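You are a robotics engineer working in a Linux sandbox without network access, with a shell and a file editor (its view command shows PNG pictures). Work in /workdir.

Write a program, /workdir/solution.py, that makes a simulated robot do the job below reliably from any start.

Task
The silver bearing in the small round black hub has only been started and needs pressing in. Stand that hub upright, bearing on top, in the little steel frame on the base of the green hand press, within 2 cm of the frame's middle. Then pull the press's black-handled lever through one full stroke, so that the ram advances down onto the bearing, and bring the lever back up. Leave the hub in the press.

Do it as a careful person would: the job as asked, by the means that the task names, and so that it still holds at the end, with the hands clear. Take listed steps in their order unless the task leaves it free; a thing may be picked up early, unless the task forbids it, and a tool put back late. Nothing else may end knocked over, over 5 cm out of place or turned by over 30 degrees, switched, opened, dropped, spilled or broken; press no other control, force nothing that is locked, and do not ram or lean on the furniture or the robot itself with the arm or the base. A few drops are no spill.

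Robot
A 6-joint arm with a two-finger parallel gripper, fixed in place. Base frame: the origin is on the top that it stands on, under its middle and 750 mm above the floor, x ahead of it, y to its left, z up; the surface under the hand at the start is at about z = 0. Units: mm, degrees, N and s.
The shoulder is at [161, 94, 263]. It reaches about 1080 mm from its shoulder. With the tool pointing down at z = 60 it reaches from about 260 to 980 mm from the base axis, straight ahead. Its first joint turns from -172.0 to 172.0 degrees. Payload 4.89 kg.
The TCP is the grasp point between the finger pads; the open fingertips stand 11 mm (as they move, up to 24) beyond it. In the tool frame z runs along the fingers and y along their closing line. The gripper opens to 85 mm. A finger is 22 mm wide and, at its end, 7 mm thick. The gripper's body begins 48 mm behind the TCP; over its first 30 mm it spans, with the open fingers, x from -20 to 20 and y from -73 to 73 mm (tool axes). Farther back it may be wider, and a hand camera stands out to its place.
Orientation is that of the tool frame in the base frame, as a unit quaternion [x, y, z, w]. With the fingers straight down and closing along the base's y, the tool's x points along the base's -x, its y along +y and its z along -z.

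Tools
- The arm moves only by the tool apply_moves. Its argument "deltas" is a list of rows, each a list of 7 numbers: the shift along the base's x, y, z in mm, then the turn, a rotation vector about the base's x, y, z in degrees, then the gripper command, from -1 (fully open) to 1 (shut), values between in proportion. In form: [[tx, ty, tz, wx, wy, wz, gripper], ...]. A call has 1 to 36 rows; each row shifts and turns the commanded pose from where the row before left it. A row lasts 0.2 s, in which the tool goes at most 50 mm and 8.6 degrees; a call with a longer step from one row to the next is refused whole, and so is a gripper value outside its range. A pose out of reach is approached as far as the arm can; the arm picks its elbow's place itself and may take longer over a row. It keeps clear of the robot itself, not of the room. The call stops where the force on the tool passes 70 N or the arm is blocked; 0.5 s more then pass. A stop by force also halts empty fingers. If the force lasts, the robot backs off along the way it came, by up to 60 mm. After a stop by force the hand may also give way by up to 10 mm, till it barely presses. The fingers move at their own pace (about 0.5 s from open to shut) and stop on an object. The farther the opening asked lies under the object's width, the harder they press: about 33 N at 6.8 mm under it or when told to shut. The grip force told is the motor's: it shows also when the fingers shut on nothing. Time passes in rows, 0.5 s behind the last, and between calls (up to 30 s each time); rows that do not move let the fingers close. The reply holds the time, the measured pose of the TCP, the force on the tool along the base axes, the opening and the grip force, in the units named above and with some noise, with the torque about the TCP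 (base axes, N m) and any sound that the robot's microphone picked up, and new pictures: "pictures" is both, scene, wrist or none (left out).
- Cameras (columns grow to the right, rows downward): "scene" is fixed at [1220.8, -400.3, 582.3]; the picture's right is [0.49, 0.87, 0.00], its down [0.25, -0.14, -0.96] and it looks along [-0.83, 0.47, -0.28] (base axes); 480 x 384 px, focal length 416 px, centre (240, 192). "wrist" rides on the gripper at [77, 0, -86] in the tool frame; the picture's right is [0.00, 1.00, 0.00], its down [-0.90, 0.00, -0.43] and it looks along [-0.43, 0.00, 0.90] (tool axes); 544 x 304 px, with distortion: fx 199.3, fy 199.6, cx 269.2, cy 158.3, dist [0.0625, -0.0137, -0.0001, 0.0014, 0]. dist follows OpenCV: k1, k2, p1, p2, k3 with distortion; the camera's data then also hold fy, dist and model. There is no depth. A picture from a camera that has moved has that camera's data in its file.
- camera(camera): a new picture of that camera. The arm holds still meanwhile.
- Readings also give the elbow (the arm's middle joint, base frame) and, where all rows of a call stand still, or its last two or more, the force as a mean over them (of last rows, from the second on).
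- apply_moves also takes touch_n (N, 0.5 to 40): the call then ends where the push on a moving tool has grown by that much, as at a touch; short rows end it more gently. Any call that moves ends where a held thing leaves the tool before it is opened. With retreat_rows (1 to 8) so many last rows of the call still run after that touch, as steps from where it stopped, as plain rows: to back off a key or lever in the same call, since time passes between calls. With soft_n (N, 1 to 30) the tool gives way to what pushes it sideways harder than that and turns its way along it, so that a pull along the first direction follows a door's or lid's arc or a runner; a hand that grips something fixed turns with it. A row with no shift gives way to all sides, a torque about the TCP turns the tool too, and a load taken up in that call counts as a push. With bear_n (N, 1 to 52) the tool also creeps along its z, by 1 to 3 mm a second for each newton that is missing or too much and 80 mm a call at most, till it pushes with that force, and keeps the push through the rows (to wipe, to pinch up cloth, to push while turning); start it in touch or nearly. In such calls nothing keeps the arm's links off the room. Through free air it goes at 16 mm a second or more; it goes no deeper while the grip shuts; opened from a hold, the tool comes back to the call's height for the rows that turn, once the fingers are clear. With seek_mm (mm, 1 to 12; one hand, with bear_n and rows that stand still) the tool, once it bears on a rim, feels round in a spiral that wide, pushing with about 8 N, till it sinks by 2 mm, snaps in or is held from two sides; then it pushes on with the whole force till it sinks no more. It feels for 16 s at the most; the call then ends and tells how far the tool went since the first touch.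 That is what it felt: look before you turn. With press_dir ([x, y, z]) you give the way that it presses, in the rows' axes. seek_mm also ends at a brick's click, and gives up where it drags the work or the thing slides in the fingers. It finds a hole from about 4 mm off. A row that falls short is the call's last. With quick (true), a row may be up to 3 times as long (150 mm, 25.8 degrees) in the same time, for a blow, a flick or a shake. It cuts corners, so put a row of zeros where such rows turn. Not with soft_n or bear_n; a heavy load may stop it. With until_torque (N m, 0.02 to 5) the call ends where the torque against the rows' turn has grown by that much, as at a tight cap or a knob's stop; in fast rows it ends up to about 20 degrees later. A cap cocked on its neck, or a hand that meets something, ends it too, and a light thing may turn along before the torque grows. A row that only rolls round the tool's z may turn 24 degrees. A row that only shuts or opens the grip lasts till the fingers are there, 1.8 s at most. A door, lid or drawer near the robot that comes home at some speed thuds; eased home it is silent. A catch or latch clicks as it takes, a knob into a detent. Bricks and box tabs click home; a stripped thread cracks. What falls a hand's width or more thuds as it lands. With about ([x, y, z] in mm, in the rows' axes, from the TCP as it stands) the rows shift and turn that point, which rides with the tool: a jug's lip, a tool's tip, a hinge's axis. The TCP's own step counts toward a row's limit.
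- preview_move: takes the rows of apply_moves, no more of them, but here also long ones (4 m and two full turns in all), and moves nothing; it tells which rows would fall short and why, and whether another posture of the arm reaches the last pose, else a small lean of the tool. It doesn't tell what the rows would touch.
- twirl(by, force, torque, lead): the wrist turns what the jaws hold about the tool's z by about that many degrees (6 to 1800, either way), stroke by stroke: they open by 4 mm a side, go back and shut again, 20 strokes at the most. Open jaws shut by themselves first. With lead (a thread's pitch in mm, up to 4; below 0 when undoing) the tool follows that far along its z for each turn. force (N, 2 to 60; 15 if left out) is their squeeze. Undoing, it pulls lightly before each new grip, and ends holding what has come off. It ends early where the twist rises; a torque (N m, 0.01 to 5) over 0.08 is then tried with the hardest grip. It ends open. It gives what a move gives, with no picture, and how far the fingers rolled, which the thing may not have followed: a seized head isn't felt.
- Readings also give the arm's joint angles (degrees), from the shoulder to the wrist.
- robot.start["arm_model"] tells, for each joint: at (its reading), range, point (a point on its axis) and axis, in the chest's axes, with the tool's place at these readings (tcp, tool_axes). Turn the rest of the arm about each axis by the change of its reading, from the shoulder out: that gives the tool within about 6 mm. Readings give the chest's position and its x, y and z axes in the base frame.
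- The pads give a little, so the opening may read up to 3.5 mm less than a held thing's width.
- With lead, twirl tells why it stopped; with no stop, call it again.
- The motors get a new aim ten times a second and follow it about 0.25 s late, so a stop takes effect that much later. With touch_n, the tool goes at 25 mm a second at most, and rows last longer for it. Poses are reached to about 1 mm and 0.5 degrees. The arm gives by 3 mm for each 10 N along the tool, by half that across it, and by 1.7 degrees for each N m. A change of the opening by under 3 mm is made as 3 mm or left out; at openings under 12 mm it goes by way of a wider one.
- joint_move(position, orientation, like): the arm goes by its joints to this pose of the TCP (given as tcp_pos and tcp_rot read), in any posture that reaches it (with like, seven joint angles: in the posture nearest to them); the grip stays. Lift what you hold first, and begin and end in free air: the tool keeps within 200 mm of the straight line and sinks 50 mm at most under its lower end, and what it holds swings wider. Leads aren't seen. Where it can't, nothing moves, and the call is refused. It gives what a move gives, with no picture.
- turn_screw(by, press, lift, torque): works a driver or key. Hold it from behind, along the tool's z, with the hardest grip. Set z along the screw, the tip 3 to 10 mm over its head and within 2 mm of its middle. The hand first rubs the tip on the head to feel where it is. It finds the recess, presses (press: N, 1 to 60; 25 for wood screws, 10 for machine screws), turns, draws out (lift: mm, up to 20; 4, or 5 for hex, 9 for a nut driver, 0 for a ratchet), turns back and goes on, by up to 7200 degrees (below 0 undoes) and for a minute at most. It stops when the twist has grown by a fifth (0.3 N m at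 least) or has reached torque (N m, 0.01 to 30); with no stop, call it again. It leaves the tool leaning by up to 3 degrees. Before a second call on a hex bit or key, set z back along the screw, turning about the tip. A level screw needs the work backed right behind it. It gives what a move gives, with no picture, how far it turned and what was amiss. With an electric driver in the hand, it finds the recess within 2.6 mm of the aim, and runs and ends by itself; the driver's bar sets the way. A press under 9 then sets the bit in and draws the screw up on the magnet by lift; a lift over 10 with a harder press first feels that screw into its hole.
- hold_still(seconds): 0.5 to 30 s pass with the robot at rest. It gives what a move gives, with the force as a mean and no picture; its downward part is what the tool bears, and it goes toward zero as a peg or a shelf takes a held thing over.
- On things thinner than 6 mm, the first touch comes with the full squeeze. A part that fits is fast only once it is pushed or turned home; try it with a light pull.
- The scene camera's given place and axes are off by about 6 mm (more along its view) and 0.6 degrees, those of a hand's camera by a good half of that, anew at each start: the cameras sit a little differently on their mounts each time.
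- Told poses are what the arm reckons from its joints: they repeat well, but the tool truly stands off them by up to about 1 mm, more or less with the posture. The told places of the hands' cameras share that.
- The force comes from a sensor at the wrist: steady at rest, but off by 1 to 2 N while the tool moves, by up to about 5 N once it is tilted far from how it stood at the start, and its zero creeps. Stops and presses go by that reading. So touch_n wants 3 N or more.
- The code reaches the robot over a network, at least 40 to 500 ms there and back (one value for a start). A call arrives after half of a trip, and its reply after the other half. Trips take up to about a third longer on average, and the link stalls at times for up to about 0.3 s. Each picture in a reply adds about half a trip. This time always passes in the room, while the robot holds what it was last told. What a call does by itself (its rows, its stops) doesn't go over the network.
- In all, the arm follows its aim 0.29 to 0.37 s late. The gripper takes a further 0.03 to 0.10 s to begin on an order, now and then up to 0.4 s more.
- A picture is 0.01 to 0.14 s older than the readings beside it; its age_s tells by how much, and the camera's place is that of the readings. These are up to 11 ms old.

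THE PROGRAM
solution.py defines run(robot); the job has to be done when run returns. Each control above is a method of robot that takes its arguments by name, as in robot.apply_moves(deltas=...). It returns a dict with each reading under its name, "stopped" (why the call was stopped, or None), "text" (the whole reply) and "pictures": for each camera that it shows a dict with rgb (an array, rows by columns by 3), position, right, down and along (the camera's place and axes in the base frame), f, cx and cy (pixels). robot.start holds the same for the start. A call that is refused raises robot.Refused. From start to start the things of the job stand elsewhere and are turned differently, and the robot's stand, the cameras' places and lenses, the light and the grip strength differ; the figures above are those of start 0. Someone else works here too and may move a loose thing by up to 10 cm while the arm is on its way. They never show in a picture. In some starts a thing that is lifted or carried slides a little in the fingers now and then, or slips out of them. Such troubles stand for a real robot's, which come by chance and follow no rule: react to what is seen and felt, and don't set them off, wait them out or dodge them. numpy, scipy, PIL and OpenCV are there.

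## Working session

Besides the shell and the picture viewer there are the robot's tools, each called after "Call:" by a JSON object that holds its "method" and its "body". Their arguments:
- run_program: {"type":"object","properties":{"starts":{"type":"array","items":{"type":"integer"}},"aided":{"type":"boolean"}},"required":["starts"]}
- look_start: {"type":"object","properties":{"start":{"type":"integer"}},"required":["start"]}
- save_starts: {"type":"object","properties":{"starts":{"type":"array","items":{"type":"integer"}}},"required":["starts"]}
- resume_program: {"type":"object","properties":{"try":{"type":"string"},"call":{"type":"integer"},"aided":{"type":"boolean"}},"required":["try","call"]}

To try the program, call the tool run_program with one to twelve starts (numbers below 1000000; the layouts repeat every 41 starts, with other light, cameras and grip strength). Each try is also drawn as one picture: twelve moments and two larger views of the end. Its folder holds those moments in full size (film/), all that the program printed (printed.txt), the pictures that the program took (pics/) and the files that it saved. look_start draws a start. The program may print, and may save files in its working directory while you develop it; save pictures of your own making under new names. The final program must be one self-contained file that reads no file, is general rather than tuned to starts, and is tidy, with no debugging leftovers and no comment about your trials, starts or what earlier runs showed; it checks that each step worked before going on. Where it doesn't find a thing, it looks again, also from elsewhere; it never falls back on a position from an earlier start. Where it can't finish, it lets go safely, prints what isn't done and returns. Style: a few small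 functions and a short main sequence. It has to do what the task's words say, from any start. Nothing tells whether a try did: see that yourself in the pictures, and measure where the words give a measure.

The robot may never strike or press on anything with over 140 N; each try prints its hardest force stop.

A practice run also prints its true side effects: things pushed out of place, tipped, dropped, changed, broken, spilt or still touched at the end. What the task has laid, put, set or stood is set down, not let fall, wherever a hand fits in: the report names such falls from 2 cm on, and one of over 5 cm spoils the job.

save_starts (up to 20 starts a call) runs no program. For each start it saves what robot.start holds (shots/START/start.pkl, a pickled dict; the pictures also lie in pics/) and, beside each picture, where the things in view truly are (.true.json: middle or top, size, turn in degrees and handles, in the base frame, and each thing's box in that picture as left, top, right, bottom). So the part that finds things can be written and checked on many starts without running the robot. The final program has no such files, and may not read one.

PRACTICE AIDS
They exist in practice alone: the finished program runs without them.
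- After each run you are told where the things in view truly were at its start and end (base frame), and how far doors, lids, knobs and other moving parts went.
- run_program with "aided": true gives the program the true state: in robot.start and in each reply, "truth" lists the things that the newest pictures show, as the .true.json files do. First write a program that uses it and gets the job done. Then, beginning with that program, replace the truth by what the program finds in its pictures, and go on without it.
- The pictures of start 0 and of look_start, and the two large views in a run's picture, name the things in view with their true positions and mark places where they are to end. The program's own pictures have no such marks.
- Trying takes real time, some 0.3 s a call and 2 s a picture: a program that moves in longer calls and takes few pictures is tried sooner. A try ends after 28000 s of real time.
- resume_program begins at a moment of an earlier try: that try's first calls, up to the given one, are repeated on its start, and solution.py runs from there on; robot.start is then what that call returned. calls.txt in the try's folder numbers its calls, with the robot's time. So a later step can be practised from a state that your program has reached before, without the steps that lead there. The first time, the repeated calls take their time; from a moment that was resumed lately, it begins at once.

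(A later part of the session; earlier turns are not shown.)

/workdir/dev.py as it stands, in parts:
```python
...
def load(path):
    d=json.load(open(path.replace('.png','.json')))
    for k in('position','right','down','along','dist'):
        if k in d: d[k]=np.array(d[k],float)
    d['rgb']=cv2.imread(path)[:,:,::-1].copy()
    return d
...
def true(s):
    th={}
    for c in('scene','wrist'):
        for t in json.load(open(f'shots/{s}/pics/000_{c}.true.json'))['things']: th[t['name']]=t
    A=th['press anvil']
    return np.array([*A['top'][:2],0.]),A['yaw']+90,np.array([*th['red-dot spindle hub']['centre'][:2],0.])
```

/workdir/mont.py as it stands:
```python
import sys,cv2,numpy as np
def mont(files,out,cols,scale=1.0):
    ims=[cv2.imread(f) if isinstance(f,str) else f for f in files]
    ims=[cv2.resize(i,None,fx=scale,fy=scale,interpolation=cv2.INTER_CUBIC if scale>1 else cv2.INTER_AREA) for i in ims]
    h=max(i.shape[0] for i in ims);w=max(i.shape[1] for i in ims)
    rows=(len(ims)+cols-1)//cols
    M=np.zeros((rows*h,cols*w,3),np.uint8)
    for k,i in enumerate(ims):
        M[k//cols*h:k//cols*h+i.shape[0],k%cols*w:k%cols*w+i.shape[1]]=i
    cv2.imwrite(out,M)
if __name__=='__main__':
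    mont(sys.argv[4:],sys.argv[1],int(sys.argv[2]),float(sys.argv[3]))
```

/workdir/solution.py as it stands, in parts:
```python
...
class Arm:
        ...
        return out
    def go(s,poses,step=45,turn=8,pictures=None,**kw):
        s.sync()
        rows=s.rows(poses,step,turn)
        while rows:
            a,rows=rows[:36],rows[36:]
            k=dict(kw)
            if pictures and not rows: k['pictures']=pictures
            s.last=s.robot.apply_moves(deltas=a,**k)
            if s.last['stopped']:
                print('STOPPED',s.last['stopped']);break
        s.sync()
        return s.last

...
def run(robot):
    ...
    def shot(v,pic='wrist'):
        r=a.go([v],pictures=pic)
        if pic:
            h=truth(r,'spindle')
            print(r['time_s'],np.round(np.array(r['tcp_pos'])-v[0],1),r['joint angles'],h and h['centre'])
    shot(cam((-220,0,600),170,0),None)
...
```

View /workdir/tmp/a.png

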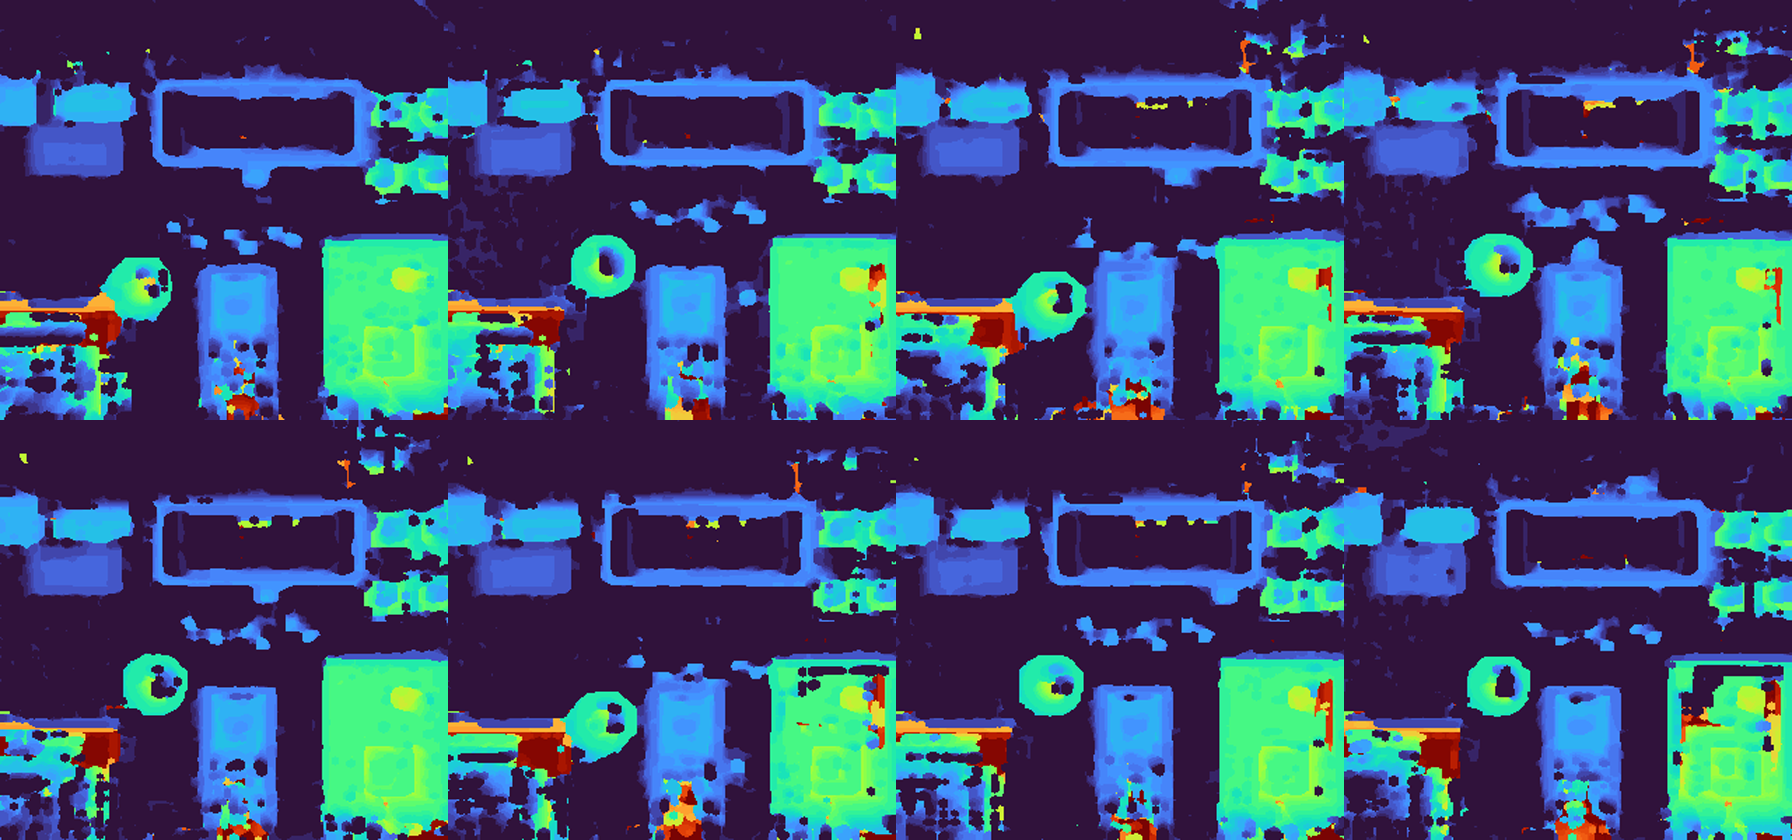

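```bash
cd /workdir; cat > main.py <<'E'
"""Stand the hub in the hand press and press its bearing home with one stroke of the lever.

Places are in the press's frame (mm): the origin lies on the bench under the middle of the steel
frame, u runs toward the column, v to the left and z up. A pose is [u, v, z, heading, lean]: the
TCP, with the fingers leaning from straight down toward the heading and the hand camera on top.
A box is its three ranges.
"""
import cv2
import numpy as np
from scipy import ndimage, optimize
from scipy.spatial.transform import Rotation as Rot

# The press.
BASE = ((-62, 128), (-50, 50), (0, 25))
COLUMN = ((55, 115), (-25, 25), (25, 200))
HEAD = ((-22, 55), (-27, 27), (135, 200))
RAM = ((-9, 9), (-9, 9), (90, 240))
LEVER = [((12, 60), (-56, -27), (150, 260)), ((45, 100), (-52, -28), (260, 410))]
SEAT, RIM_Z = np.array([0.0, 0.0, 25.0]), 30.0
PIVOT, HANDLE_RADIUS, LEVER_REST = np.array([28.0, -40.0, 168.0]), 220.0, -14.0
RAM_MEETS, BEARING_HOME, LEVER_RANGE = 80.0, 97.0, 110.0

# The hub, and how it is held. Only a hand that leans by LEAN fits under the press's head.
HUB_HEIGHT, BOSS_WIDTH, BEARING_PROUD = 29.0, 30.0, 7.0
OPEN, AJAR, SHUT = 85.0, 42.0, 0.0
LEAN, TIP_OVER_FOOT = 58.0, 9.5

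# The hand behind its fingers (tool axes), and the arm.
HAND = [((60, 99), (-16, 16), (-118, -77)), ((35, 70), (-8, 8), (-130, -105)),
        ((-57, -35), (-17, 17), (-125, -79))]
SHOULDER = np.array([60.0, 0.0, 263.0])
WRIST_ASIDE, WRIST_LINK, WRIST_BEHIND = 134.0, 100.0, 242.0

# The part of the bench that is mapped.
CELL = 2
MAP_U, MAP_V = np.arange(-480, 160, CELL), np.arange(-360, 300, CELL)
MAP_Z = np.arange(0, 150, 3)
UP = np.array([0.0, 0.0, 1.0, 0.0, 0.0])


class Setback(Exception):
    """A step did not work."""


# ---------------------------------------------------------------- geometry

def turn(angle):
    return Rot.from_euler("z", angle, degrees=True).as_matrix()


def attitude(pose):
    heading, lean = np.asarray(pose)[..., 3], np.asarray(pose)[..., 4]
    return Rot.from_euler("ZYZ", np.stack([heading, 180 - lean, 0 * lean + 180], -1), degrees=True)


def lattice(*axes):
    return np.stack(np.meshgrid(*axes, indexing="ij"), -1).astype(float)


def level(us, vs, z):
    return lattice(us, vs, [z])[:, :, 0]


def fill(boxes, step):
    """Points throughout the boxes, at most a step apart."""
    return np.concatenate([
        lattice(*[np.linspace(a, b, int(np.ceil((b - a) / step)) + 1) for a, b in box]).reshape(-1, 3)
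        for box in boxes])


def shifted(pose, by):
    return pose + np.pad(by, (0, 5 - len(by)))


def subdivide(poses, step):
    """The way on from the first pose through the others, in pieces short enough for a row."""
    way = []
    for a, b in zip(poses, poses[1:]):
        d = np.subtract(b, a)
        count = max(np.linalg.norm(d[:3]) / step, np.linalg.norm(d[3:]) / min(8.0, step / 3), 1)
        way.extend(np.linspace(a, b, int(np.ceil(count)) + 1)[1:])
    return way


def finger_boxes(width):
    y, tip = width / 2, 24 - 13 * (width / OPEN) ** 3
    left = [((-11, 11), (y, y + 7), (tip - 6, tip)), ((-11, 11), (y, y + 14), (tip - 34, tip - 6)),
            ((-19, 19), (y, y + 29), (-45, tip - 34)), ((-20, 20), (0, max(66, y + 30)), (-90, -45))]
    return left + [(xs, (-b, -a), zs) for xs, (a, b), zs in left]


def grasps(feet, headings, leans):
    """Poses that hold a hub standing at any of the feet, with the pads' lowest part on its axis."""
    angles = lattice(headings, leans).reshape(-1, 2)
    heading, lean = np.radians(angles.T)
    back = 23 * np.sin(lean) - 11 * np.clip(angles[:, 1] / 45, -1, 1) * np.cos(lean)
    rise = TIP_OVER_FOOT + 11 * np.abs(np.sin(lean)) + 23 * np.cos(lean)
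    poses = np.column_stack([-back * np.cos(heading), -back * np.sin(heading), rise, angles])
    return (np.pad(np.reshape(feet, (-1, 1, 3)), ((0, 0), (0, 0), (0, 2))) + poses).reshape(-1, 5)


def viewpoint(camera, heading, lean):
    """The pose that brings the hand camera to a place."""
    pose = np.array([*camera, heading, lean], float)
    return shifted(pose, -attitude(pose).apply([77, 0, -86]))


def on_handle(angle):
    """The pose that holds the lever's handle, pulled forward by an angle."""
    slope = np.radians(LEVER_REST + angle)
    return np.array([*PIVOT + HANDLE_RADIUS * np.array([-np.sin(slope), 0, np.cos(slope)]), 0, angle - 30])


# ---------------------------------------------------------------- the arm

class Arm:
    """Moves, feels and looks in the press's frame, as far as that is known."""

    def __init__(self, robot):
        self.robot, self.reply = robot, robot.start
        self.origin, self.yaw, self.mount_error = np.zeros(3), 0.0, np.zeros(6)
        self.width, self.trail = OPEN, []
        joints = self.reply["joint angles"]
        self.pose = np.array([0, 0, 0, 180 + joints[0] - joints[-1], 0])
        self.aim_where_it_is()

    def shift_frame(self, origin, yaw):
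        self.pose = np.array([*(self.pose[:3] - origin) @ turn(yaw), self.pose[3] - yaw, self.pose[4]])
        self.origin, self.yaw = self.origin + turn(self.yaw) @ origin, self.yaw + yaw

    def local(self, point):
        return (point - self.origin) @ turn(self.yaw)

    def measured(self):
        axes = turn(-self.yaw) @ Rot.from_quat(self.reply["tcp_rot"]).as_matrix()
        heading, lean = np.degrees(np.arctan2([axes[0, 1], axes[2, 0]], [-axes[1, 1], -axes[2, 2]]))
        heading += 360 * round((self.pose[3] - heading) / 360)
        return np.array([*self.local(self.reply["tcp_pos"]), heading, lean])

    def force(self):
        return np.array(self.reply["ft_force"]) @ turn(self.yaw)

    def holds(self):
        return self.width == SHUT and self.reply["gripper_width"] > 15

    def aim_where_it_is(self):
        self.pose = self.measured()
        self.aim = np.array(self.reply["tcp_pos"]), Rot.from_quat(self.reply["tcp_rot"])

    def row_to(self, pose):
        """Aims at a pose and gives the row that leads there from the last aim."""
        place, rotation = self.aim
        self.pose = pose
        self.aim = self.origin + turn(self.yaw) @ pose[:3], attitude(pose + [0, 0, 0, self.yaw, 0])
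        twist = (self.aim[1] * rotation.inv()).as_rotvec(degrees=True)
        return [float(x) for x in (*(self.aim[0] - place), *twist, 1 - 2 * self.width / OPEN)]

    def feel(self, *poses, step=45.0, **guard):
        """Goes through the poses; tells whether something stopped the hand on the way."""
        way, held = subdivide([self.pose, *poses], step), self.holds()
        for first in range(0, len(way), 36):
            part = way[first:first + 36]
            line = np.array(subdivide([self.pose, *part], 0.5))
            self.reply = self.robot.apply_moves(deltas=[self.row_to(pose) for pose in part], **guard)
            if self.reply["stopped"] or "measured one" in self.reply["text"]:
                reached = np.linalg.norm(line - self.measured(), axis=1).argmin()
                self.trail.extend(line[:reached:20])
                self.row_to(line[reached])
                if "row's line" not in self.reply["text"]:
                    self.aim_where_it_is()
                if held and ("left the tool" in self.reply["text"] or not self.holds()):
                    raise Setback("the fingers lost their hold")
                return True
            self.trail.extend(part)
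        return False

    def move(self, *poses, **how):
        if self.feel(*poses, **how) or np.abs(self.measured() - self.pose).max() > 8:
            raise Setback("the hand did not get through")

    def grip(self, width):
        self.width, self.trail = width, [self.pose]
        self.reply = self.robot.apply_moves(deltas=[self.row_to(self.pose)])

    def picture(self, camera="wrist"):
        return self.robot.camera(camera=camera)["pictures"][camera]

    def view(self, picture):
        """A picture, with its camera's place and axes in the press's frame."""
        axes = {k: picture[k] @ turn(self.yaw) for k in ("right", "down", "along")}
        return remounted(dict(picture, position=self.local(picture["position"]), **axes), self.mount_error)

    def pictures_from(self, poses):
        pictures = []
        for pose in poses:
            self.move(pose, pose)
            pictures.append(without_fingers(self.picture(), self.reply))
        return pictures

    def wrist(self, poses):
        """For each pose: points along the wrist's links, and whether the joints reach it."""
        x, _, z = np.moveaxis(attitude(poses).as_matrix(), 2, 0)
        shoulder, centre = self.local(SHOULDER), poses[:, :3] - WRIST_BEHIND * z
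        u, v, _ = (centre - shoulder).T
        radius = np.maximum(np.hypot(u, v), WRIST_ASIDE)
        swing = np.arctan2(v, u) - np.arcsin(WRIST_ASIDE / radius)
        side = np.column_stack([-np.sin(swing), np.cos(swing), 0 * swing])
        link = np.cross(z, side)
        bend = np.linalg.norm(link, axis=1)
        link /= bend[:, None]
        knee = centre - WRIST_LINK * link
        stretch = np.linalg.norm(knee - WRIST_ASIDE * side - shoulder, axis=1)
        roll = np.degrees(np.arctan2(np.sum(z * np.cross(x, link), 1), -np.sum(x * link, 1)))
        reached = ((radius > 215) & (stretch > 165) & (stretch < 800) & (bend > 0.35) & (np.abs(roll) < 168)
                   & (np.abs(np.degrees(swing) + 180 - poses[:, 3] - roll) < 90))
        links = [(centre + 60 * z, centre - 20 * z), (centre, knee - 20 * link), (knee, knee - 150 * side)]
        return np.concatenate([np.linspace(a, b, 6, axis=1) for a, b in links], 1), reached


# ---------------------------------------------------------------- pictures

def project(view, points):
    d = np.float32(points) - np.float32(view["position"])
    depth = np.maximum(d @ np.float32(view["along"]), 1.0)
    x, y = (np.clip(d @ np.float32(view[k]) / depth, -1.6, 1.6) for k in ("right", "down"))
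    k1, k2, p1, p2, k3 = map(float, view.get("dist", np.zeros(5)))
    r = np.minimum(x * x + y * y, 3.0)
    gain = 1 + r * (k1 + r * (k2 + r * k3)) + 2 * p1 * y + 2 * p2 * x
    return np.float32(np.stack([view["cx"] + view["f"] * (x * gain + p2 * r),
                                view["cy"] + view.get("fy", view["f"]) * (y * gain + p1 * r)], -1))


def sample(view, layer, points):
    """A layer of the view at a grid of points; NaN where they are out of sight."""
    return cv2.remap(layer, project(view, points), None, cv2.INTER_LINEAR, borderValue=np.nan)


def remounted(view, error):
    """The view, with its camera shifted (mm) and turned (degrees) along its own axes."""
    axes = np.array([view["right"], view["down"], view["along"]])
    right, down, along = Rot.from_rotvec(error[3:], degrees=True).as_matrix() @ axes
    return dict(view, position=view["position"] + error[:3] @ axes, right=right, down=down, along=along)


def without_fingers(picture, reply):
    hidden = np.zeros(picture["rgb"].shape[:2], np.uint8)
    for box in finger_boxes(reply["gripper_width"]):
        points = Rot.from_quat(reply["tcp_rot"]).apply(fill([box], 10)) + reply["tcp_pos"]
        cv2.fillConvexPoly(hidden, cv2.convexHull(np.int32(project(picture, points))), 1)
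    rgb = np.float32(picture["rgb"])
    rgb[cv2.dilate(hidden, np.ones((9, 9))) > 0] = np.nan
    return dict(picture, rgb=rgb)


def balanced(view):
    """The red, green and blue layers, rid of the camera's colour cast."""
    rgb = np.float32(view["rgb"]) + 1
    soft = cv2.GaussianBlur(rgb, (5, 5), 2)
    return cv2.split(rgb / np.nanmedian(soft / soft.mean(2, keepdims=True), (0, 1)))


def peak(scores):
    """Where the scores are highest, in fractions of cells from their middle, and that score."""
    i, j = np.add(np.unravel_index(scores[1:-1, 1:-1].argmax(), np.subtract(scores.shape, 2)), 1)
    rest = [0.5 * (a - c) / min(a - 2 * b + c, -1e-9)
            for a, b, c in (scores[i - 1:i + 2, j], scores[i, j - 1:j + 2])]
    return [i, j] + np.clip(rest, -1, 1) - np.subtract(scores.shape, 1) / 2, scores[i, j]


def match(views, layers, pattern, centre, reach, step, yaw=0.0):
    """Where around a centre a level pattern fits the views best, and how well (0 to 1)."""
    half = len(pattern) // 2
    span = step * np.arange(-int(reach / step) - half, int(reach / step) + half + 1)
    points = level(span, span, 0) @ turn(yaw).T + centre
    total = count = 0
    for view, layer in zip(views, layers):
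        patch = sample(view, layer, points)
        seen = cv2.erode(np.uint8(np.isfinite(patch)), np.ones(pattern.shape))[half:-half, half:-half]
        fit = cv2.matchTemplate(np.nan_to_num(patch), np.float32(pattern), cv2.TM_CCOEFF_NORMED)
        total, count = total + seen * fit.clip(0, 1) ** 2, count + seen
    cells, score = peak(np.sqrt(total / np.maximum(count, 0.4 * len(views))))
    return centre + turn(yaw) @ [*(step * cells), 0], score


# ---------------------------------------------------------------- finding the press

def guess_press(views):
    """The rough origin and yaw at which the press's shape covers the green of the views."""
    masks, column = [], np.array([np.mean(COLUMN[0]), 0, 0])
    for view in views:
        r, g, b = (np.log(cv2.GaussianBlur(c, (3, 3), 2) + 4) for c in balanced(view))
        green = (g - r > 0.15) & (g - b > 0.3 * (g - r)) & (g - b < 1.2 * (g - r))
        masks.append(cv2.blur(np.float32(green), (3, 3)))

    def share(boxes, poses):
        c, s = np.cos(np.radians(poses[:, 2:])), np.sin(np.radians(poses[:, 2:]))
        u, v, z = (fill(boxes, 22) - column).T
        points = np.stack([poses[:, :1] + c * u - s * v, poses[:, 1:2] + s * u + c * v, z + 0 * c], -1)
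        return np.mean([np.nan_to_num(sample(*pair, points)).mean(1) for pair in zip(views, masks)], 0)

    body = [(*BASE[:2], (22, 22)), COLUMN, HEAD]
    around = [((-85, 150), (v, v), (12, 12)) for v in (-72, 72)] + [((u, u), (-72, 72), (12, 12)) for u in (-85, 150)]
    poses = lattice(np.arange(-100, 1100, 12), np.arange(-1000, 1000, 12), [0]).reshape(-1, 3)
    poses = poses[np.argsort(-share([COLUMN], poses))[:200]]
    near = np.arange(-12, 13, 2)
    for steps in lattice([0], [0], np.arange(-180, 180, 10)), lattice(near, near, near):
        poses = (poses[:, None] + steps.reshape(-1, 3)).reshape(-1, 3)
        poses = poses[[np.argmax(share(body, poses) - 0.4 * share(around, poses))]]
    x, y, yaw = poses[0]
    return [x, y, 0] - turn(yaw) @ column, yaw


def see_frame(view, reach, yaw=0.0):
    """The middle of the steel frame's rim, a grey square on green, and how well it fits."""
    r, g, b = balanced(view)
    span = np.arange(-34, 35)
    square = np.clip(np.abs(np.abs(lattice(span, span)).max(-1) - 25.3) - 2.3, 0, 1)
    return match([view], [(g - (2 * r + b) / 3) / (g + 20)], cv2.GaussianBlur(square, (0, 0), 1.2),
                 np.array([0, 0, RIM_Z]), reach, 1.0, yaw)


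def find_press(arm):
    """Sets the arm's frame on the press, looking from high up until the steel frame shows."""
    pictures = list(arm.robot.start["pictures"].values())
    for aside in (0, 20, -20, 45, -45, 70, -70):
        origin, _ = guess_press(pictures)
        bearing = np.clip(np.degrees(np.arctan2(origin[1], origin[0])) + aside, -75, 75)
        camera = turn(bearing) @ [np.clip(np.linalg.norm(origin) - 170, 400, 600), 0, 600]
        pictures += arm.pictures_from([viewpoint(arm.local(camera), 180 + bearing - arm.yaw, 0)])
        arm.shift_frame(*guess_press([arm.view(p) for p in pictures]))
        middle, score = see_frame(arm.view(pictures[-1]), 30)
        if score > 0.55:
            arm.shift_frame(middle * [1, 1, 0], -360 * round(arm.yaw / 360))
            return
    raise Setback("the press was not found")


def align(arm, pictures):
    """Refines the press's frame and the hand camera's mount until all views of the rim agree."""
    views = [arm.view(p) for p in pictures]
    seen = [(view, middle) for view in views for middle, score in [see_frame(view, 15)] if score > 0.7]
    if len(seen) < 4:
        raise Setback("the press's steel frame was not seen clearly")

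    def ray(view, point):
        d = point - view["position"]
        return np.array([d @ view["right"], d @ view["down"]]) / np.linalg.norm(d)

    def misfit(x):
        rays = [(ray(view, middle) - ray(remounted(view, x[2:]), [*x[:2], RIM_Z])) / 0.002 for view, middle in seen]
        return np.concatenate([*rays, x[2:5] / 2.5, x[5:] / 0.4])

    x = optimize.least_squares(misfit, np.zeros(8), loss="soft_l1", f_scale=2).x
    yaws = np.arange(-10, 10.5, 1.0)
    fits = [sum(see_frame(view, 15, yaw)[1] for view, _ in seen) for yaw in yaws]
    near = np.abs(yaws - yaws[np.argmax(fits)]) <= 3
    a, b, _ = np.polyfit(yaws[near], np.array(fits)[near], 2)
    arm.shift_frame(np.array([*x[:2], 0]), np.clip(-b / (2 * a), -12, 12))
    arm.mount_error += x[2:]


# ---------------------------------------------------------------- finding the hub and what is around it

def see_hub(views, foot, reach, rises=(0,), step=0.5):
    """The foot of the upright hub near a place, found by its bearing: a bright ring on black."""
    span = np.arange(-15, 15.1, step)
    ring = np.interp(np.linalg.norm(lattice(span, span), axis=-1), [2.8, 4.8, 10, 12], [0.1, 1, 1, 0])
    layers = [np.sqrt(np.float32(view["rgb"]).min(2)) for view in views]
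    top, score = max((match(views, layers, ring, np.add(foot, [0, 0, HUB_HEIGHT + rise]), reach, step)
                      for rise in rises), key=lambda found: found[1])
    return top - [0, 0, HUB_HEIGHT] if score > 0.62 else None


def agreement(views):
    """How well the views' textures agree at each height over each cell of the map."""
    layers, volume = [], []
    for view in views:
        grey = np.log(view["rgb"].mean(2) + 15)
        detail = cv2.GaussianBlur(grey, (5, 5), 0.7) - cv2.GaussianBlur(grey, (9, 9), 1.8)
        layers.append(detail / np.sqrt(cv2.GaussianBlur(detail ** 2, (7, 7), 1.5) + 0.008 ** 2))
    for z in MAP_Z:
        points = level(MAP_U, MAP_V, z)
        stack = np.array([sample(*pair, points) for pair in zip(views, layers)])
        others, power = np.float32(np.isfinite(stack).sum(0) - 1), np.nansum(stack ** 2, 0)
        shared, most = (cv2.GaussianBlur(a, (0, 0), 1.6) for a in (np.nansum(stack, 0) ** 2 - power, others * power))
        volume.append(shared / (most + 3))
    return np.array(volume)


def height_map(views):
    """The height of whatever stands on each cell, by semi-global matching."""
    cost = -agreement(views)
    cost[0] -= 0.03
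    total = np.zeros_like(cost)
    for axis, way in (1, 1), (1, -1), (2, 1), (2, -1):
        lines, sums = (np.moveaxis(a, axis, 0)[::way] for a in (cost, total))
        best = np.zeros_like(lines[0])
        for line, out in zip(lines, sums):
            best -= best.min(0)
            best = line + np.minimum(best, ndimage.minimum_filter1d(best, 3, 0) + 0.08).clip(max=0.7)
            out += best
    return cv2.erode(np.float32(MAP_Z[total.argmin(0)]), np.ones((3, 3)))


class Room:
    """The free space around the press: how far each place is from everything but the hub."""
    VOXEL = 2 * CELL

    def __init__(self, arm, heights, hub):
        u, v, _ = np.moveaxis(level(MAP_U, MAP_V, 0), 2, 0)
        on_press = (u > BASE[0][0]) & (u < BASE[0][1] + 20) & (np.abs(v) < BASE[1][1] + 4)
        self.arm, self.heights = arm, heights * (np.hypot(u - hub[0], v - hub[1]) > 23)
        tops = ndimage.maximum_filter(np.where((self.heights > 8) & ~on_press, self.heights + 5, -99), 2)[::2, ::2]
        places = lattice(MAP_U[::2], MAP_V[::2], np.arange(-12, 460, self.VOXEL))
        solid = places[..., 2] <= np.maximum(tops, -12)[..., None]
        for box in BASE, COLUMN, HEAD, RAM, *LEVER:
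            low, high = np.transpose(box)
            solid |= ((places >= low - 1) & (places <= high + 1)).all(-1)
        self.corner = places[0, 0, 0].copy()
        self.field = self.VOXEL * (ndimage.distance_transform_edt(~solid) - ndimage.distance_transform_edt(solid) + solid)

    def distance(self, points):
        cells = np.moveaxis((points - self.corner) / self.VOXEL, -1, 0)
        return ndimage.map_coordinates(self.field, cells, order=1, mode="nearest").min(-1)

    def clearance(self, poses):
        """The room left round hand and wrist in each pose; far below zero if out of reach."""
        poses = np.array(poses)
        axes = attitude(poses).as_matrix().transpose(0, 2, 1)
        body = np.array([turn(a) @ [38, 0, z] for a in range(0, 360, 30) for z in range(-180, -89, 15)])
        wrist, reached = self.arm.wrist(poses)
        gaps = [self.distance(points @ axes + poses[:, None, :3]) - margin
                for points, margin in ((fill(finger_boxes(AJAR), 11), 0), (fill(HAND, 16), 3), (body, 3))]
        return np.min([*gaps, self.distance(wrist) - 55], 0) - 1000 * ~reached

    def best(self, poses, enough, cost):
        """The pose with enough clearance at the least cost, and its clearance."""
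        gaps = self.clearance(poses)
        index = np.argmax(np.minimum(gaps, enough) - cost)
        return poses[index], gaps[index]

    def bare_spots(self):
        bare = ndimage.distance_transform_edt(np.pad(self.heights < 4, 1))[1:-1, 1:-1] * CELL > 32
        spots = level(MAP_U, MAP_V, 0)[::7, ::7][bare[::7, ::7]]
        return spots[(spots[:, 0] > -400) & (spots[:, 0] < -60) & (np.abs(spots[:, 1]) < 260)]

    def route(self, goal):
        """A low, free way for the hand to a goal, if need be round the front of the press."""
        ways, ends = [], [self.arm.pose, goal]
        for lift in 0, 20, 50, 100, 170, 250:
            z = min(end[2] for end in ends) + lift
            a, b = (end + UP * max(z - end[2], 0) for end in ends)
            for front in np.inf, -110, -170:
                ways.append([a, *(shifted(p, [min(front - p[0], 0)]) for p in (a, b)), b, goal])

        def merit(way):
            poses = subdivide([self.arm.pose, *way], 15)
            length = np.linalg.norm(np.diff([self.arm.pose, *way], axis=0)[:, :3], axis=1).sum()
            return min(self.clearance(poses).min(), 20) - 0.02 * length

        way = max(ways, key=merit)
        return [pose for pose, before in zip(way, [None, *way]) if not np.array_equal(pose, before)]


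def survey_poses(arm):
    """A ring of viewpoints over the bench before the press."""
    poses = []
    for k, angle in enumerate(np.radians(np.arange(-100, 260, 30))):
        u, v = -185 + 140 * np.cos(angle), -30 + 190 * np.sin(angle)
        poses.append(viewpoint([u, v, 400 + 30 * (k % 2)], 90, 12 - 18 * np.sin(angle)))
    poses = np.array(poses)
    return poses[arm.wrist(poses)[1]]


def close_poses():
    """Two near views of the steel frame, from the side and from the front."""
    return [viewpoint([-100, -130, 250], 55, 50), viewpoint([-120, 0, 220], 0, 50)]


def locate_hub(arm, pictures):
    """The hub's foot, and the room around it."""
    views = [arm.view(p) for p in pictures]
    hub = see_hub(views, [MAP_U.mean(), MAP_V.mean(), 0], 310, (0, 12, 25, 31), 1.5)
    if hub is None:
        raise Setback("no upright hub is in sight")
    return hub, Room(arm, height_map(views), hub)


def inspect_seat(arm):
    """Where the hub's foot would be by its bearing's top, if that shows in the press."""
    arm.width = OPEN
    views = [arm.view(p) for p in arm.pictures_from(close_poses()[::-1])]
    return see_hub(views, SEAT, 25, np.arange(-10, 12))


# ---------------------------------------------------------------- moving the hub

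def way_out(pose):
    """From a grasp up into free air; from under the press's head, low and backward."""
    if np.hypot(*pose[:2]) > 60 or pose[4] < LEAN - 10:
        return [pose + 50 * UP]
    return [shifted(pose, turn(pose[3]) @ by) for by in ([0, 0, 12], [-35, 0, 15], [-70, 0, 28])]


def choose_grasp(room, hub):
    """A leaning grasp if there is room for one, else a steep one."""
    poses = grasps(hub, np.arange(-30, 125, 5), [LEAN])
    pose, gap = room.best(poses, 16, 0.02 * np.abs(poses[:, 3]))
    if gap < 7:
        poses = grasps(hub, np.arange(-60, 300, 5), [-20, -10, 0, 10, 20, 30])
        pose, gap = room.best(poses, 16, 0.01 * np.abs(poses[:, 3] - 45) + 0.05 * np.abs(poses[:, 4] - 10))
    if gap < -2:
        raise Setback("there is no room for the fingers around the hub")
    return pose


def pick(arm, room, hub):
    """Takes the hub by its boss and lifts it."""
    pose = choose_grasp(room, hub)
    arm.width = AJAR
    arm.move(*room.route(way_out(pose)[-1]))
    now = see_hub([arm.view(arm.picture())], hub, 10)
    if now is None or np.linalg.norm(now - hub) > 5:
        raise Setback("the hub is not where it was")
    pose = shifted(pose, now - hub)
    arm.move(*way_out(pose)[::-1], pose, step=10, touch_n=8)
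    arm.grip(SHUT)
    if abs(arm.reply["gripper_width"] - BOSS_WIDTH) > 4:
        raise Setback("the fingers did not close on the hub's boss")
    arm.move(*way_out(pose), step=20)


def carry(arm, room, pose):
    """Brings the hub before the place that a grasp belongs to; gives that grasp, set right by
    how the hub now sits in the fingers."""
    arm.move(*room.route(way_out(pose)[-1]), step=25)
    here = arm.measured()
    foot = (here - grasps([0, 0, 0], here[3:4], here[4:])[0])[:3]
    now = see_hub([arm.view(arm.picture())], foot, 12)
    if now is None:
        raise Setback("the hub does not sit upright in the fingers")
    return shifted(pose, foot - now)


def lower(arm, pose):
    """Lowers the hub until it rests; gives how far above the pose that was."""
    if not arm.feel(pose - 5 * UP, step=2, touch_n=4):
        raise Setback("the hub found nothing to stand on")
    return arm.measured()[2] - pose[2]


def release(arm):
    arm.grip(AJAR)
    arm.move(*way_out(arm.pose), step=15)


def put_aside(arm, room, hub):
    """Stands the hub on a bare spot where a leaning hand can take it; gives that spot."""
    poses = grasps(room.bare_spots(), np.arange(-20, 125, 20), [LEAN])
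    if not len(poses):
        raise Setback("there is no bare spot on the bench to change the grip")
    detour = np.linalg.norm(poses[:, :2] - hub[:2], axis=1) + np.linalg.norm(poses[:, :2] - [-80, 0], axis=1)
    leaning, _ = room.best(poses, 16, 0.01 * detour + 0.01 * np.abs(poses[:, 3]))
    spot = (leaning - grasps([0, 0, 0], [leaning[3]], [LEAN])[0])[:3]
    pose = carry(arm, room, grasps(spot, [leaning[3]], [arm.pose[4]])[0])
    arm.move(pose + 14 * UP, step=15)
    lower(arm, pose)
    release(arm)
    return spot


def put_in_press(arm, room):
    """Stands the hub in the steel frame, trying beside the aim if it lands on the rim."""
    poses = grasps(SEAT, np.arange(-30, 31, 10), [LEAN])
    pose = carry(arm, room, room.best(poses, 5, 0.05 * np.abs(poses[:, 3]))[0])
    arm.move(*way_out(pose)[::-1], step=10, touch_n=8)
    for aside in [0, 0], [3, 0], [-3, 0], [0, 3], [0, -3], [6, 0], [-6, 0]:
        aim = shifted(pose, aside)
        arm.move(arm.pose + UP * (aim[2] + 12 - arm.pose[2]), aim + 12 * UP, step=5)
        if lower(arm, aim) < 3.5:
            break
    release(arm)


def back_off(arm):
    """Takes whatever is held back to where it was gripped, lets go and leaves."""
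    try:
        if arm.holds():
            arm.feel(*arm.trail[::-1], step=10, touch_n=10)
    except Setback as setback:
        print(f"While backing off, {setback}.")
    arm.grip(max(arm.width, AJAR))
    arm.feel(*(way_out(arm.pose) if arm.pose[2] < 150 else [shifted(arm.pose, [-60])]), step=15)


def is_seated(hub, sunk=0.0):
    return hub is not None and np.abs(hub[:2]).max() < 4.5 and abs(hub[2] + sunk - SEAT[2]) < 3


def load_press(arm):
    """Gets the hub into the steel frame, looking afresh after every setback."""
    pictures = arm.pictures_from([*survey_poses(arm), *close_poses()])
    align(arm, pictures)
    hub = room = None
    for _ in range(10):
        try:
            if hub is None:
                if not pictures:
                    poses = survey_poses(arm)
                    arm.move(*(room.route(poses[0]) if room else poses[:1]))
                    arm.width = OPEN
                    pictures = arm.pictures_from(poses)
                hub, room = locate_hub(arm, pictures)
            if is_seated(hub):
                return
            pick(arm, room, hub)
            if arm.pose[4] < LEAN - 10:
                hub = put_aside(arm, room, hub)
            else:
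                put_in_press(arm, room)
                hub = inspect_seat(arm)
        except Setback as setback:
            print(f"Looking again, as {setback}.")
            back_off(arm)
            hub = None
        pictures = []
    raise Setback("the hub could not be stood in the steel frame")


# ---------------------------------------------------------------- the lever

def swing(arm, start, end, offset, **how):
    """Turns the lever; gives the hand's offset, changed so as to ease the load across the arc."""
    arm.feel(*[shifted(on_handle(a), offset) for a in np.linspace(start, end, int(abs(end - start) / 3) + 2)[1:]], **how)
    outward = (on_handle(end)[:3] - PIVOT) / HANDLE_RADIUS
    across = np.array([outward, [0, 1, 0]])
    load = across @ arm.force()
    return offset + 0.12 * (load - load.clip(-3, 3)) @ across


def stroke(arm):
    """Pulls the lever down to its hard stop and brings it back up."""
    arm.width = 60.0
    arm.move(on_handle(55), *[on_handle(a) for a in (40, 30, 20, 12)])
    arm.move(on_handle(6), on_handle(0), step=15, touch_n=10)
    arm.grip(SHUT)
    if not arm.holds():
        raise Setback("the fingers missed the lever's handle")
    angles, offset = [0, 3, *np.linspace(15, RAM_MEETS, 5), *np.arange(RAM_MEETS + 4, BEARING_HOME, 4),
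                      *np.arange(BEARING_HOME + 1, LEVER_RANGE)], np.zeros(3)
    for start, angle in zip(angles, angles[1:]):
        offset = swing(arm, start, angle, offset)
        slope = np.radians(LEVER_REST + angle)
        if arm.reply["stopped"] or arm.force() @ [np.cos(slope), 0, np.sin(slope)] > (25 if angle > BEARING_HOME else 45):
            break
    back = np.linspace(angle, 6, 6)
    for start, end in zip(back, back[1:]):
        offset = swing(arm, start, end, offset)
    swing(arm, 6, -4, offset, step=3, touch_n=6)
    arm.grip(60.0)
    arm.move(*[on_handle(a) for a in (6, 12, 20, 30, 40, 55)], step=25)


def run(robot):
    arm = Arm(robot)
    undone = "the hub is not in the press and the bearing is not pressed in"
    try:
        find_press(arm)
        load_press(arm)
        undone = "the bearing is not known to be pressed in"
        stroke(arm)
        if not is_seated(inspect_seat(arm), BEARING_PROUD):
            raise Setback("it does not look flush in the seated hub")
        print("Done: the hub stands in the press, its bearing is pressed in and the lever is up.")
    except (Setback, robot.Refused) as setback:
        print(f"Not done: {undone}, as {setback}.")
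        arm.aim_where_it_is()
        back_off(arm)
E
cat > wrap.py <<'E'


# ======== development logging ========
import pickle as _pk, time as _time, traceback as _tb
_L = []
def _log(*a):
    _L.append(" ".join(str(np.round(x, 1).tolist()) if isinstance(x, np.ndarray) else str(x) for x in a))
class _Robot:
    def __init__(s, r): s.r, s.start, s.Refused, s.n = r, r.start, r.Refused, 0
    def __getattr__(s, name):
        def call(**k):
            r = getattr(s.r, name)(**k); s.n += 1
            if name == 'camera':
                t = [(t['centre'], t.get('tilt')) for t in r.get('truth', []) if 'spindle' in t['name']]
                _log('   #', s.n, 'pic', t)
            else:
                _log('   #', s.n, r['time_s'], len(k.get('deltas', [])), 'at', _A[0].local(np.array(r['tcp_pos'])), 'aim', _A[0].pose, 'F', np.array(r['ft_force']) @ turn(_A[0].yaw), 'w', r['gripper_width'], 'j', np.round(r['joint angles']).astype(int).tolist(), r['text'].split('time_s')[0].strip()[:170], [l for l in r['text'].split('\n') if 'sound' in l or 'heard' in l] or '')
            return r
        return call
_A = []
_init = Arm.__init__
def _i(s, r): _A[:] = [s]; _init(s, r)
Arm.__init__ = _i
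def _wrap(name, show):
    f = globals()[name]
    def g(*a, **k):
        t = _time.process_time()
        try: r = f(*a, **k)
        except Setback as e:
            _log(name, 'SETBACK', e); raise
        _log(name, *show(r, *a), f'({_time.process_time()-t:.1f}s)')
        return r
    globals()[name] = g
_S = []
_match = match
def match(*a, **k):
    r = _match(*a, **k); _S.append(r[1]); return r
def _hubshow(r, views, foot, reach, rises=(0,), *a):
    return [len(views), 'near', np.array(foot, float), '->', r, 'score %.2f' % max(_S[-len(rises):])]
def _loc(r, arm, pics):
    _pk.dump(dict(heights=r[1].heights, hub=r[0], origin=arm.origin, yaw=arm.yaw, mount=arm.mount_error), open(f'map{arm.robot.n:03d}.pkl', 'wb'))
    return [r[0], 'base', arm.origin + turn(arm.yaw) @ r[0]]
_wrap('see_hub', _hubshow); _wrap('locate_hub', _loc)
_wrap('find_press', lambda r, arm: [arm.origin, round(arm.yaw, 2), 'score %.2f' % _S[-1]])
_wrap('align', lambda r, arm, p: [arm.origin, round(arm.yaw, 2), arm.mount_error])
for _n in 'choose_grasp carry lower put_aside inspect_seat pick put_in_press stroke back_off'.split():
    if _n in globals(): _wrap(_n, lambda r, *a: [r])
_best = Room.best
def _b(s, *a):
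    r = _best(s, *a); _log('best', r[0], 'gap %.1f' % r[1], len(a[0])); return r
Room.best = _b
_run = run
def run(robot):
    try: _run(_Robot(robot))
    finally: open('log.txt', 'w').write("\n".join(_L) + "\n")
E
cat main.py wrap.py > solution.py; python3 - <<'E'
from dev import load,true,glob,pickle
from main import *
out=[]
for s in sorted(int(p.split('/')[1]) for p in glob.glob('shots/*')):
    A,yaw,H=true(s)
    d=pickle.load(open(f'shots/{s}/start.pkl','rb'))
    a,y=guess_press(list(d['pictures'].values()))
    if np.linalg.norm(a-A)>14 or abs(y-yaw)>5: out.append(f"{s}:{np.linalg.norm(a-A):.0f}mm {y-yaw:.0f}d")
    if s in(0,1,5):
        class R: start=d
        arm=Arm(R);arm.shift_frame(A,yaw)
        print(arm.pose.round(),len(survey_poses(arm)),arm.wrist(np.array(close_poses()+[on_handle(a) for a in(-4,0,55,100,105)]+list(grasps(SEAT,[0],[LEAN]))))[1])
print(' | '.join(out))
E
```

```text
[-339.  -84.  570.  135.   -0.] 12 [ True  True  True  True  True  True  True  True]
[-300.  -80.  563.  180.    0.] 12 [ True  True  True  True  True  True  True  True]
[-454.   62.  533.  135.    0.] 10 [ True  True False  True  True  True  True  True]
1:5mm 6d | 2:39mm -23d | 4:42mm -27d | 5:10mm 9d | 12:63mm -174d | 13:13mm -6d | 15:4mm 8d | 19:25mm 2d | 21:9mm 8d | 23:20mm -8d | 24:15mm 4d | 26:14mm 8d | 41:24mm -5d | 87:12mm -23d | 109:19mm 1d | 415:42mm -3d | 428:13mm 11d | 437:85mm -73d | 41013:6mm 6d | 410018:15mm -5d
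```

Call:
{"method": "run_program", "body": {"starts": [0,22,5], "aided": true}}

```text
start 0: the program ran to its end; ended at 461 s after 329 calls; force stops 0; side effects: none; picture: runs/008_start0/film.png
truly, at the start (base frame, mm): red-dot spindle hub middle [465.0, -24.0, 11.0], turned -136.0 degrees; press anvil top [615.0, 92.0, 25.0], turned -45.0 degrees; press lever middle [691.0, 111.0, 326.0], turned to -0.0 degrees (shut 0.0, open 110.0)
truly, at the end (base frame, mm): red-dot spindle hub middle [619.0, 89.0, 40.0], turned 30.0 degrees; press anvil top [615.0, 92.0, 25.0], turned -45.0 degrees; press lever middle [691.0, 111.0, 326.0], turned to -0.0 degrees (shut 0.0, open 110.0); press ram middle [615.0, 92.0, 165.0], slid to 0.0 (shut 0.0, open 50.0); lid middle [687.0, -30.0, 41.0], turned -45.0 degrees; white spacer middle [593.0, -58.0, 18.0], turned -45.0 degrees; white spacer middle [581.0, -17.0, 18.0], turned -45.0 degrees; red-dot hub bearing middle [617.0, 91.0, 53.0], slid to 0.0 (shut 0.0, open 7.0); white spacer middle [543.0, 4.0, 18.0], turned -45.0 degrees; white spacer middle [542.0, 35.0, 18.0], turned -45.0 degrees; white spacer middle [497.0, 45.0, 18.0], turned -45.0 degrees; alcohol pad middle [619.0, -229.0, 7.0], turned -45.0 degrees; white spacer middle [489.0, 73.0, 18.0], turned -45.0 degrees; board brush middle [552.0, -255.0, 17.0], turned -45.0 degrees; curing box drawer middle [890.0, -129.0, 34.0], slid to -0.0 (shut 0.0, open 170.0); insulating tape middle [792.0, 226.0, 10.0], turned -45.0 degrees
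truly, parts that move: press lever turns from 0 (shut) to 110 (open) degrees: -0 at the start, -0 to -0 on the way, -0 at the end; press ram slides from 0 (shut) to 50 (open) mm: 0 at the start, 0 to 0 on the way, 0 at the end; motor clamp pads slides from 0 (shut) to 4 (open) mm: -0 at the start, -0 to -0 on the way, -0 at the end; motor clamp turns from 0 (shut) to 95 (open) degrees: 95 at the start, 95 to 95 on the way, 95 at the end; red-dot hub bearing slides from 0 (shut) to 7 (open) mm: 0 at the start, 0 to 0 on the way, 0 at the end; curing box drawer slides from 0 (shut) to 170 (open) mm: -0 at the start, -0 to -0 on the way, -0 at the end; curing box start button slides from 0 (shut) to 4 (open) mm: -0 at the start, -0 to -0 on the way, -0 at the end; colour dial turns from 0 (shut) to 200 (open) degrees: 0 at the start, 0 to 0 on the way, 0 at the end
Looking again, as the hub does not sit upright in the fingers.
Looking again, as the hub is not where it was.
Looking again, as the hub is not where it was.
Looking again, as the hub does not sit upright in the fingers.
Looking again, as the hub does not sit upright in the fingers.
Looking again, as the hub does not sit upright in the fingers.
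Looking again, as the hub is not where it was.
Looking again, as the hub is not where it was.
Not done: the hub is not in the press and the bearing is not pressed in, as the hub could not be stood in the steel frame.

start 22: the program ran to its end; ended at 128 s after 99 calls; force stops 0; side effects: none; picture: runs/008_start22/film.png
truly, at the start (base frame, mm): red-dot spindle hub middle [549.0, -297.0, 11.0], turned -6.0 degrees; press anvil top [500.0, -370.0, 25.0], turned -90.0 degrees; press lever middle [567.0, -410.0, 326.0], turned to -0.0 degrees (shut 0.0, open 110.0); press ram middle [500.0, -370.0, 165.0], slid to 0.0 (shut 0.0, open 50.0)
truly, at the end (base frame, mm): red-dot spindle hub middle [133.0, -395.0, 11.0], turned -116.0 degrees; press anvil top [500.0, -370.0, 25.0], turned -90.0 degrees; press lever middle [567.0, -410.0, 326.0], turned to -0.0 degrees (shut 0.0, open 110.0); board brush middle [210.0, -570.0, 17.0], turned -90.0 degrees; sponge middle [205.0, -695.0, 15.0]; alcohol pad middle [276.0, -600.0, 7.0], turned -90.0 degrees; lamp head middle [230.0, -800.0, 28.0], turned -82.0 degrees; red-dot hub bearing middle [133.0, -395.0, 25.0], slid to 0.0 (shut 0.0, open 7.0); lamp head middle [240.0, -875.0, 28.0], turned -100.0 degrees; driver board middle [52.0, -840.0, 12.0], turned -88.0 degrees; lid middle [486.0, -485.0, 41.0], turned -90.0 degrees; white spacer middle [420.0, -401.0, 18.0], turned -90.0 degrees; press ram middle [500.0, -370.0, 165.0], slid to 0.0 (shut 0.0, open 50.0); white spacer middle [408.0, -359.0, 18.0], turned -90.0 degrees; curing box drawer middle [538.0, -720.0, 34.0], slid to 0.0 (shut 0.0, open 170.0); white spacer middle [429.0, -336.0, 18.0], turned -90.0 degrees
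truly, parts that move: press lever turns from 0 (shut) to 110 (open) degrees: -0 at the start, -0 to -0 on the way, -0 at the end; press ram slides from 0 (shut) to 50 (open) mm: 0 at the start, 0 to 0 on the way, 0 at the end; motor clamp pads slides from 0 (shut) to 4 (open) mm: -0 at the start, -0 to -0 on the way, -0 at the end; motor clamp turns from 0 (shut) to 95 (open) degrees: 95 at the start, 95 to 95 on the way, 95 at the end; curing box drawer slides from 0 (shut) to 170 (open) mm: 0 at the start, 0 to 0 on the way, 0 at the end; curing box start button slides from 0 (shut) to 4 (open) mm: -0 at the start, -0 to -0 on the way, -0 at the end; red-dot hub bearing slides from 0 (shut) to 7 (open) mm: 0 at the start, 0 to 0 on the way, 0 at the end; colour dial turns from 0 (shut) to 200 (open) degrees: 0 at the start, 0 to 0 on the way, 0 at the end
Looking again, as the hand did not get through.
Looking again, as the hand did not get through.
Looking again, as the hand did not get through.
Looking again, as the hand did not get through.
Looking again, as the hand did not get through.
Looking again, as the hand did not get through.
Looking again, as the hand did not get through.
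Looking again, as the hand did not get through.
Looking again, as the hand did not get through.
Not done: the hub is not in the press and the bearing is not pressed in, as the hub could not be stood in the steel frame.

start 5: the program ran to its end; ended at 111 s after 74 calls; force stops 0; side effects: none; picture: runs/008_start5/film.png
truly, at the start (base frame, mm): red-dot spindle hub middle [392.0, -272.0, 11.0], turned 43.0 degrees; press anvil top [686.0, -49.0, 25.0], turned -45.0 degrees; press lever middle [762.0, -30.0, 326.0], turned to -0.0 degrees (shut 0.0, open 110.0)
truly, at the end (base frame, mm): red-dot spindle hub middle [685.0, -49.0, 36.0], turned 43.0 degrees; press anvil top [686.0, -49.0, 25.0], turned -45.0 degrees; press lever middle [762.0, -30.0, 326.0], turned to -0.0 degrees (shut 0.0, open 110.0); lid middle [759.0, -139.0, 41.0], turned -45.0 degrees; white spacer middle [664.0, -168.0, 18.0], turned -45.0 degrees; parts tub middle [759.0, -139.0, 21.0], turned -45.0 degrees; white spacer middle [653.0, -127.0, 18.0], turned -45.0 degrees; press ram middle [686.0, -49.0, 165.0], slid to 0.0 (shut 0.0, open 50.0); red-dot hub bearing middle [685.0, -49.0, 43.0], slid to 6.6 (shut 0.0, open 7.0); white spacer middle [614.0, -105.0, 18.0], turned -45.0 degrees; white spacer middle [613.0, -74.0, 18.0], turned -45.0 degrees; white spacer middle [569.0, -65.0, 18.0], turned -45.0 degrees; white spacer middle [560.0, -37.0, 18.0], turned -45.0 degrees; curing box drawer middle [960.0, -270.0, 34.0], slid to 0.0 (shut 0.0, open 170.0); insulating tape middle [863.0, 85.0, 10.0], turned -45.0 degrees; lamp head middle [410.0, -35.0, 28.0], turned -42.0 degrees
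truly, parts that move: press lever turns from 0 (shut) to 110 (open) degrees: -0 at the start, -0 to 99.8 on the way, -0 at the end; press ram slides from 0 (shut) to 50 (open) mm: 0 at the start, 0 to 43.6 on the way, 0 at the end; motor clamp turns from 0 (shut) to 95 (open) degrees: 95 at the start, 95 to 95 on the way, 95 at the end; motor clamp pads slides from 0 (shut) to 4 (open) mm: -0 at the start, -0 to -0 on the way, -0 at the end; curing box drawer slides from 0 (shut) to 170 (open) mm: 0 at the start, 0 to 0 on the way, 0 at the end; curing box start button slides from 0 (shut) to 4 (open) mm: -0 at the start, -0 to -0 on the way, -0 at the end; colour dial turns from 0 (shut) to 200 (open) degrees: 0 at the start, 0 to 0 on the way, 0 at the end; red-dot hub bearing slides from 0 (shut) to 7 (open) mm: 0 at the start, 0 to 6.6 on the way, 6.6 at the end
Done: the hub stands in the press, its bearing is pressed in and the lever is up.
```

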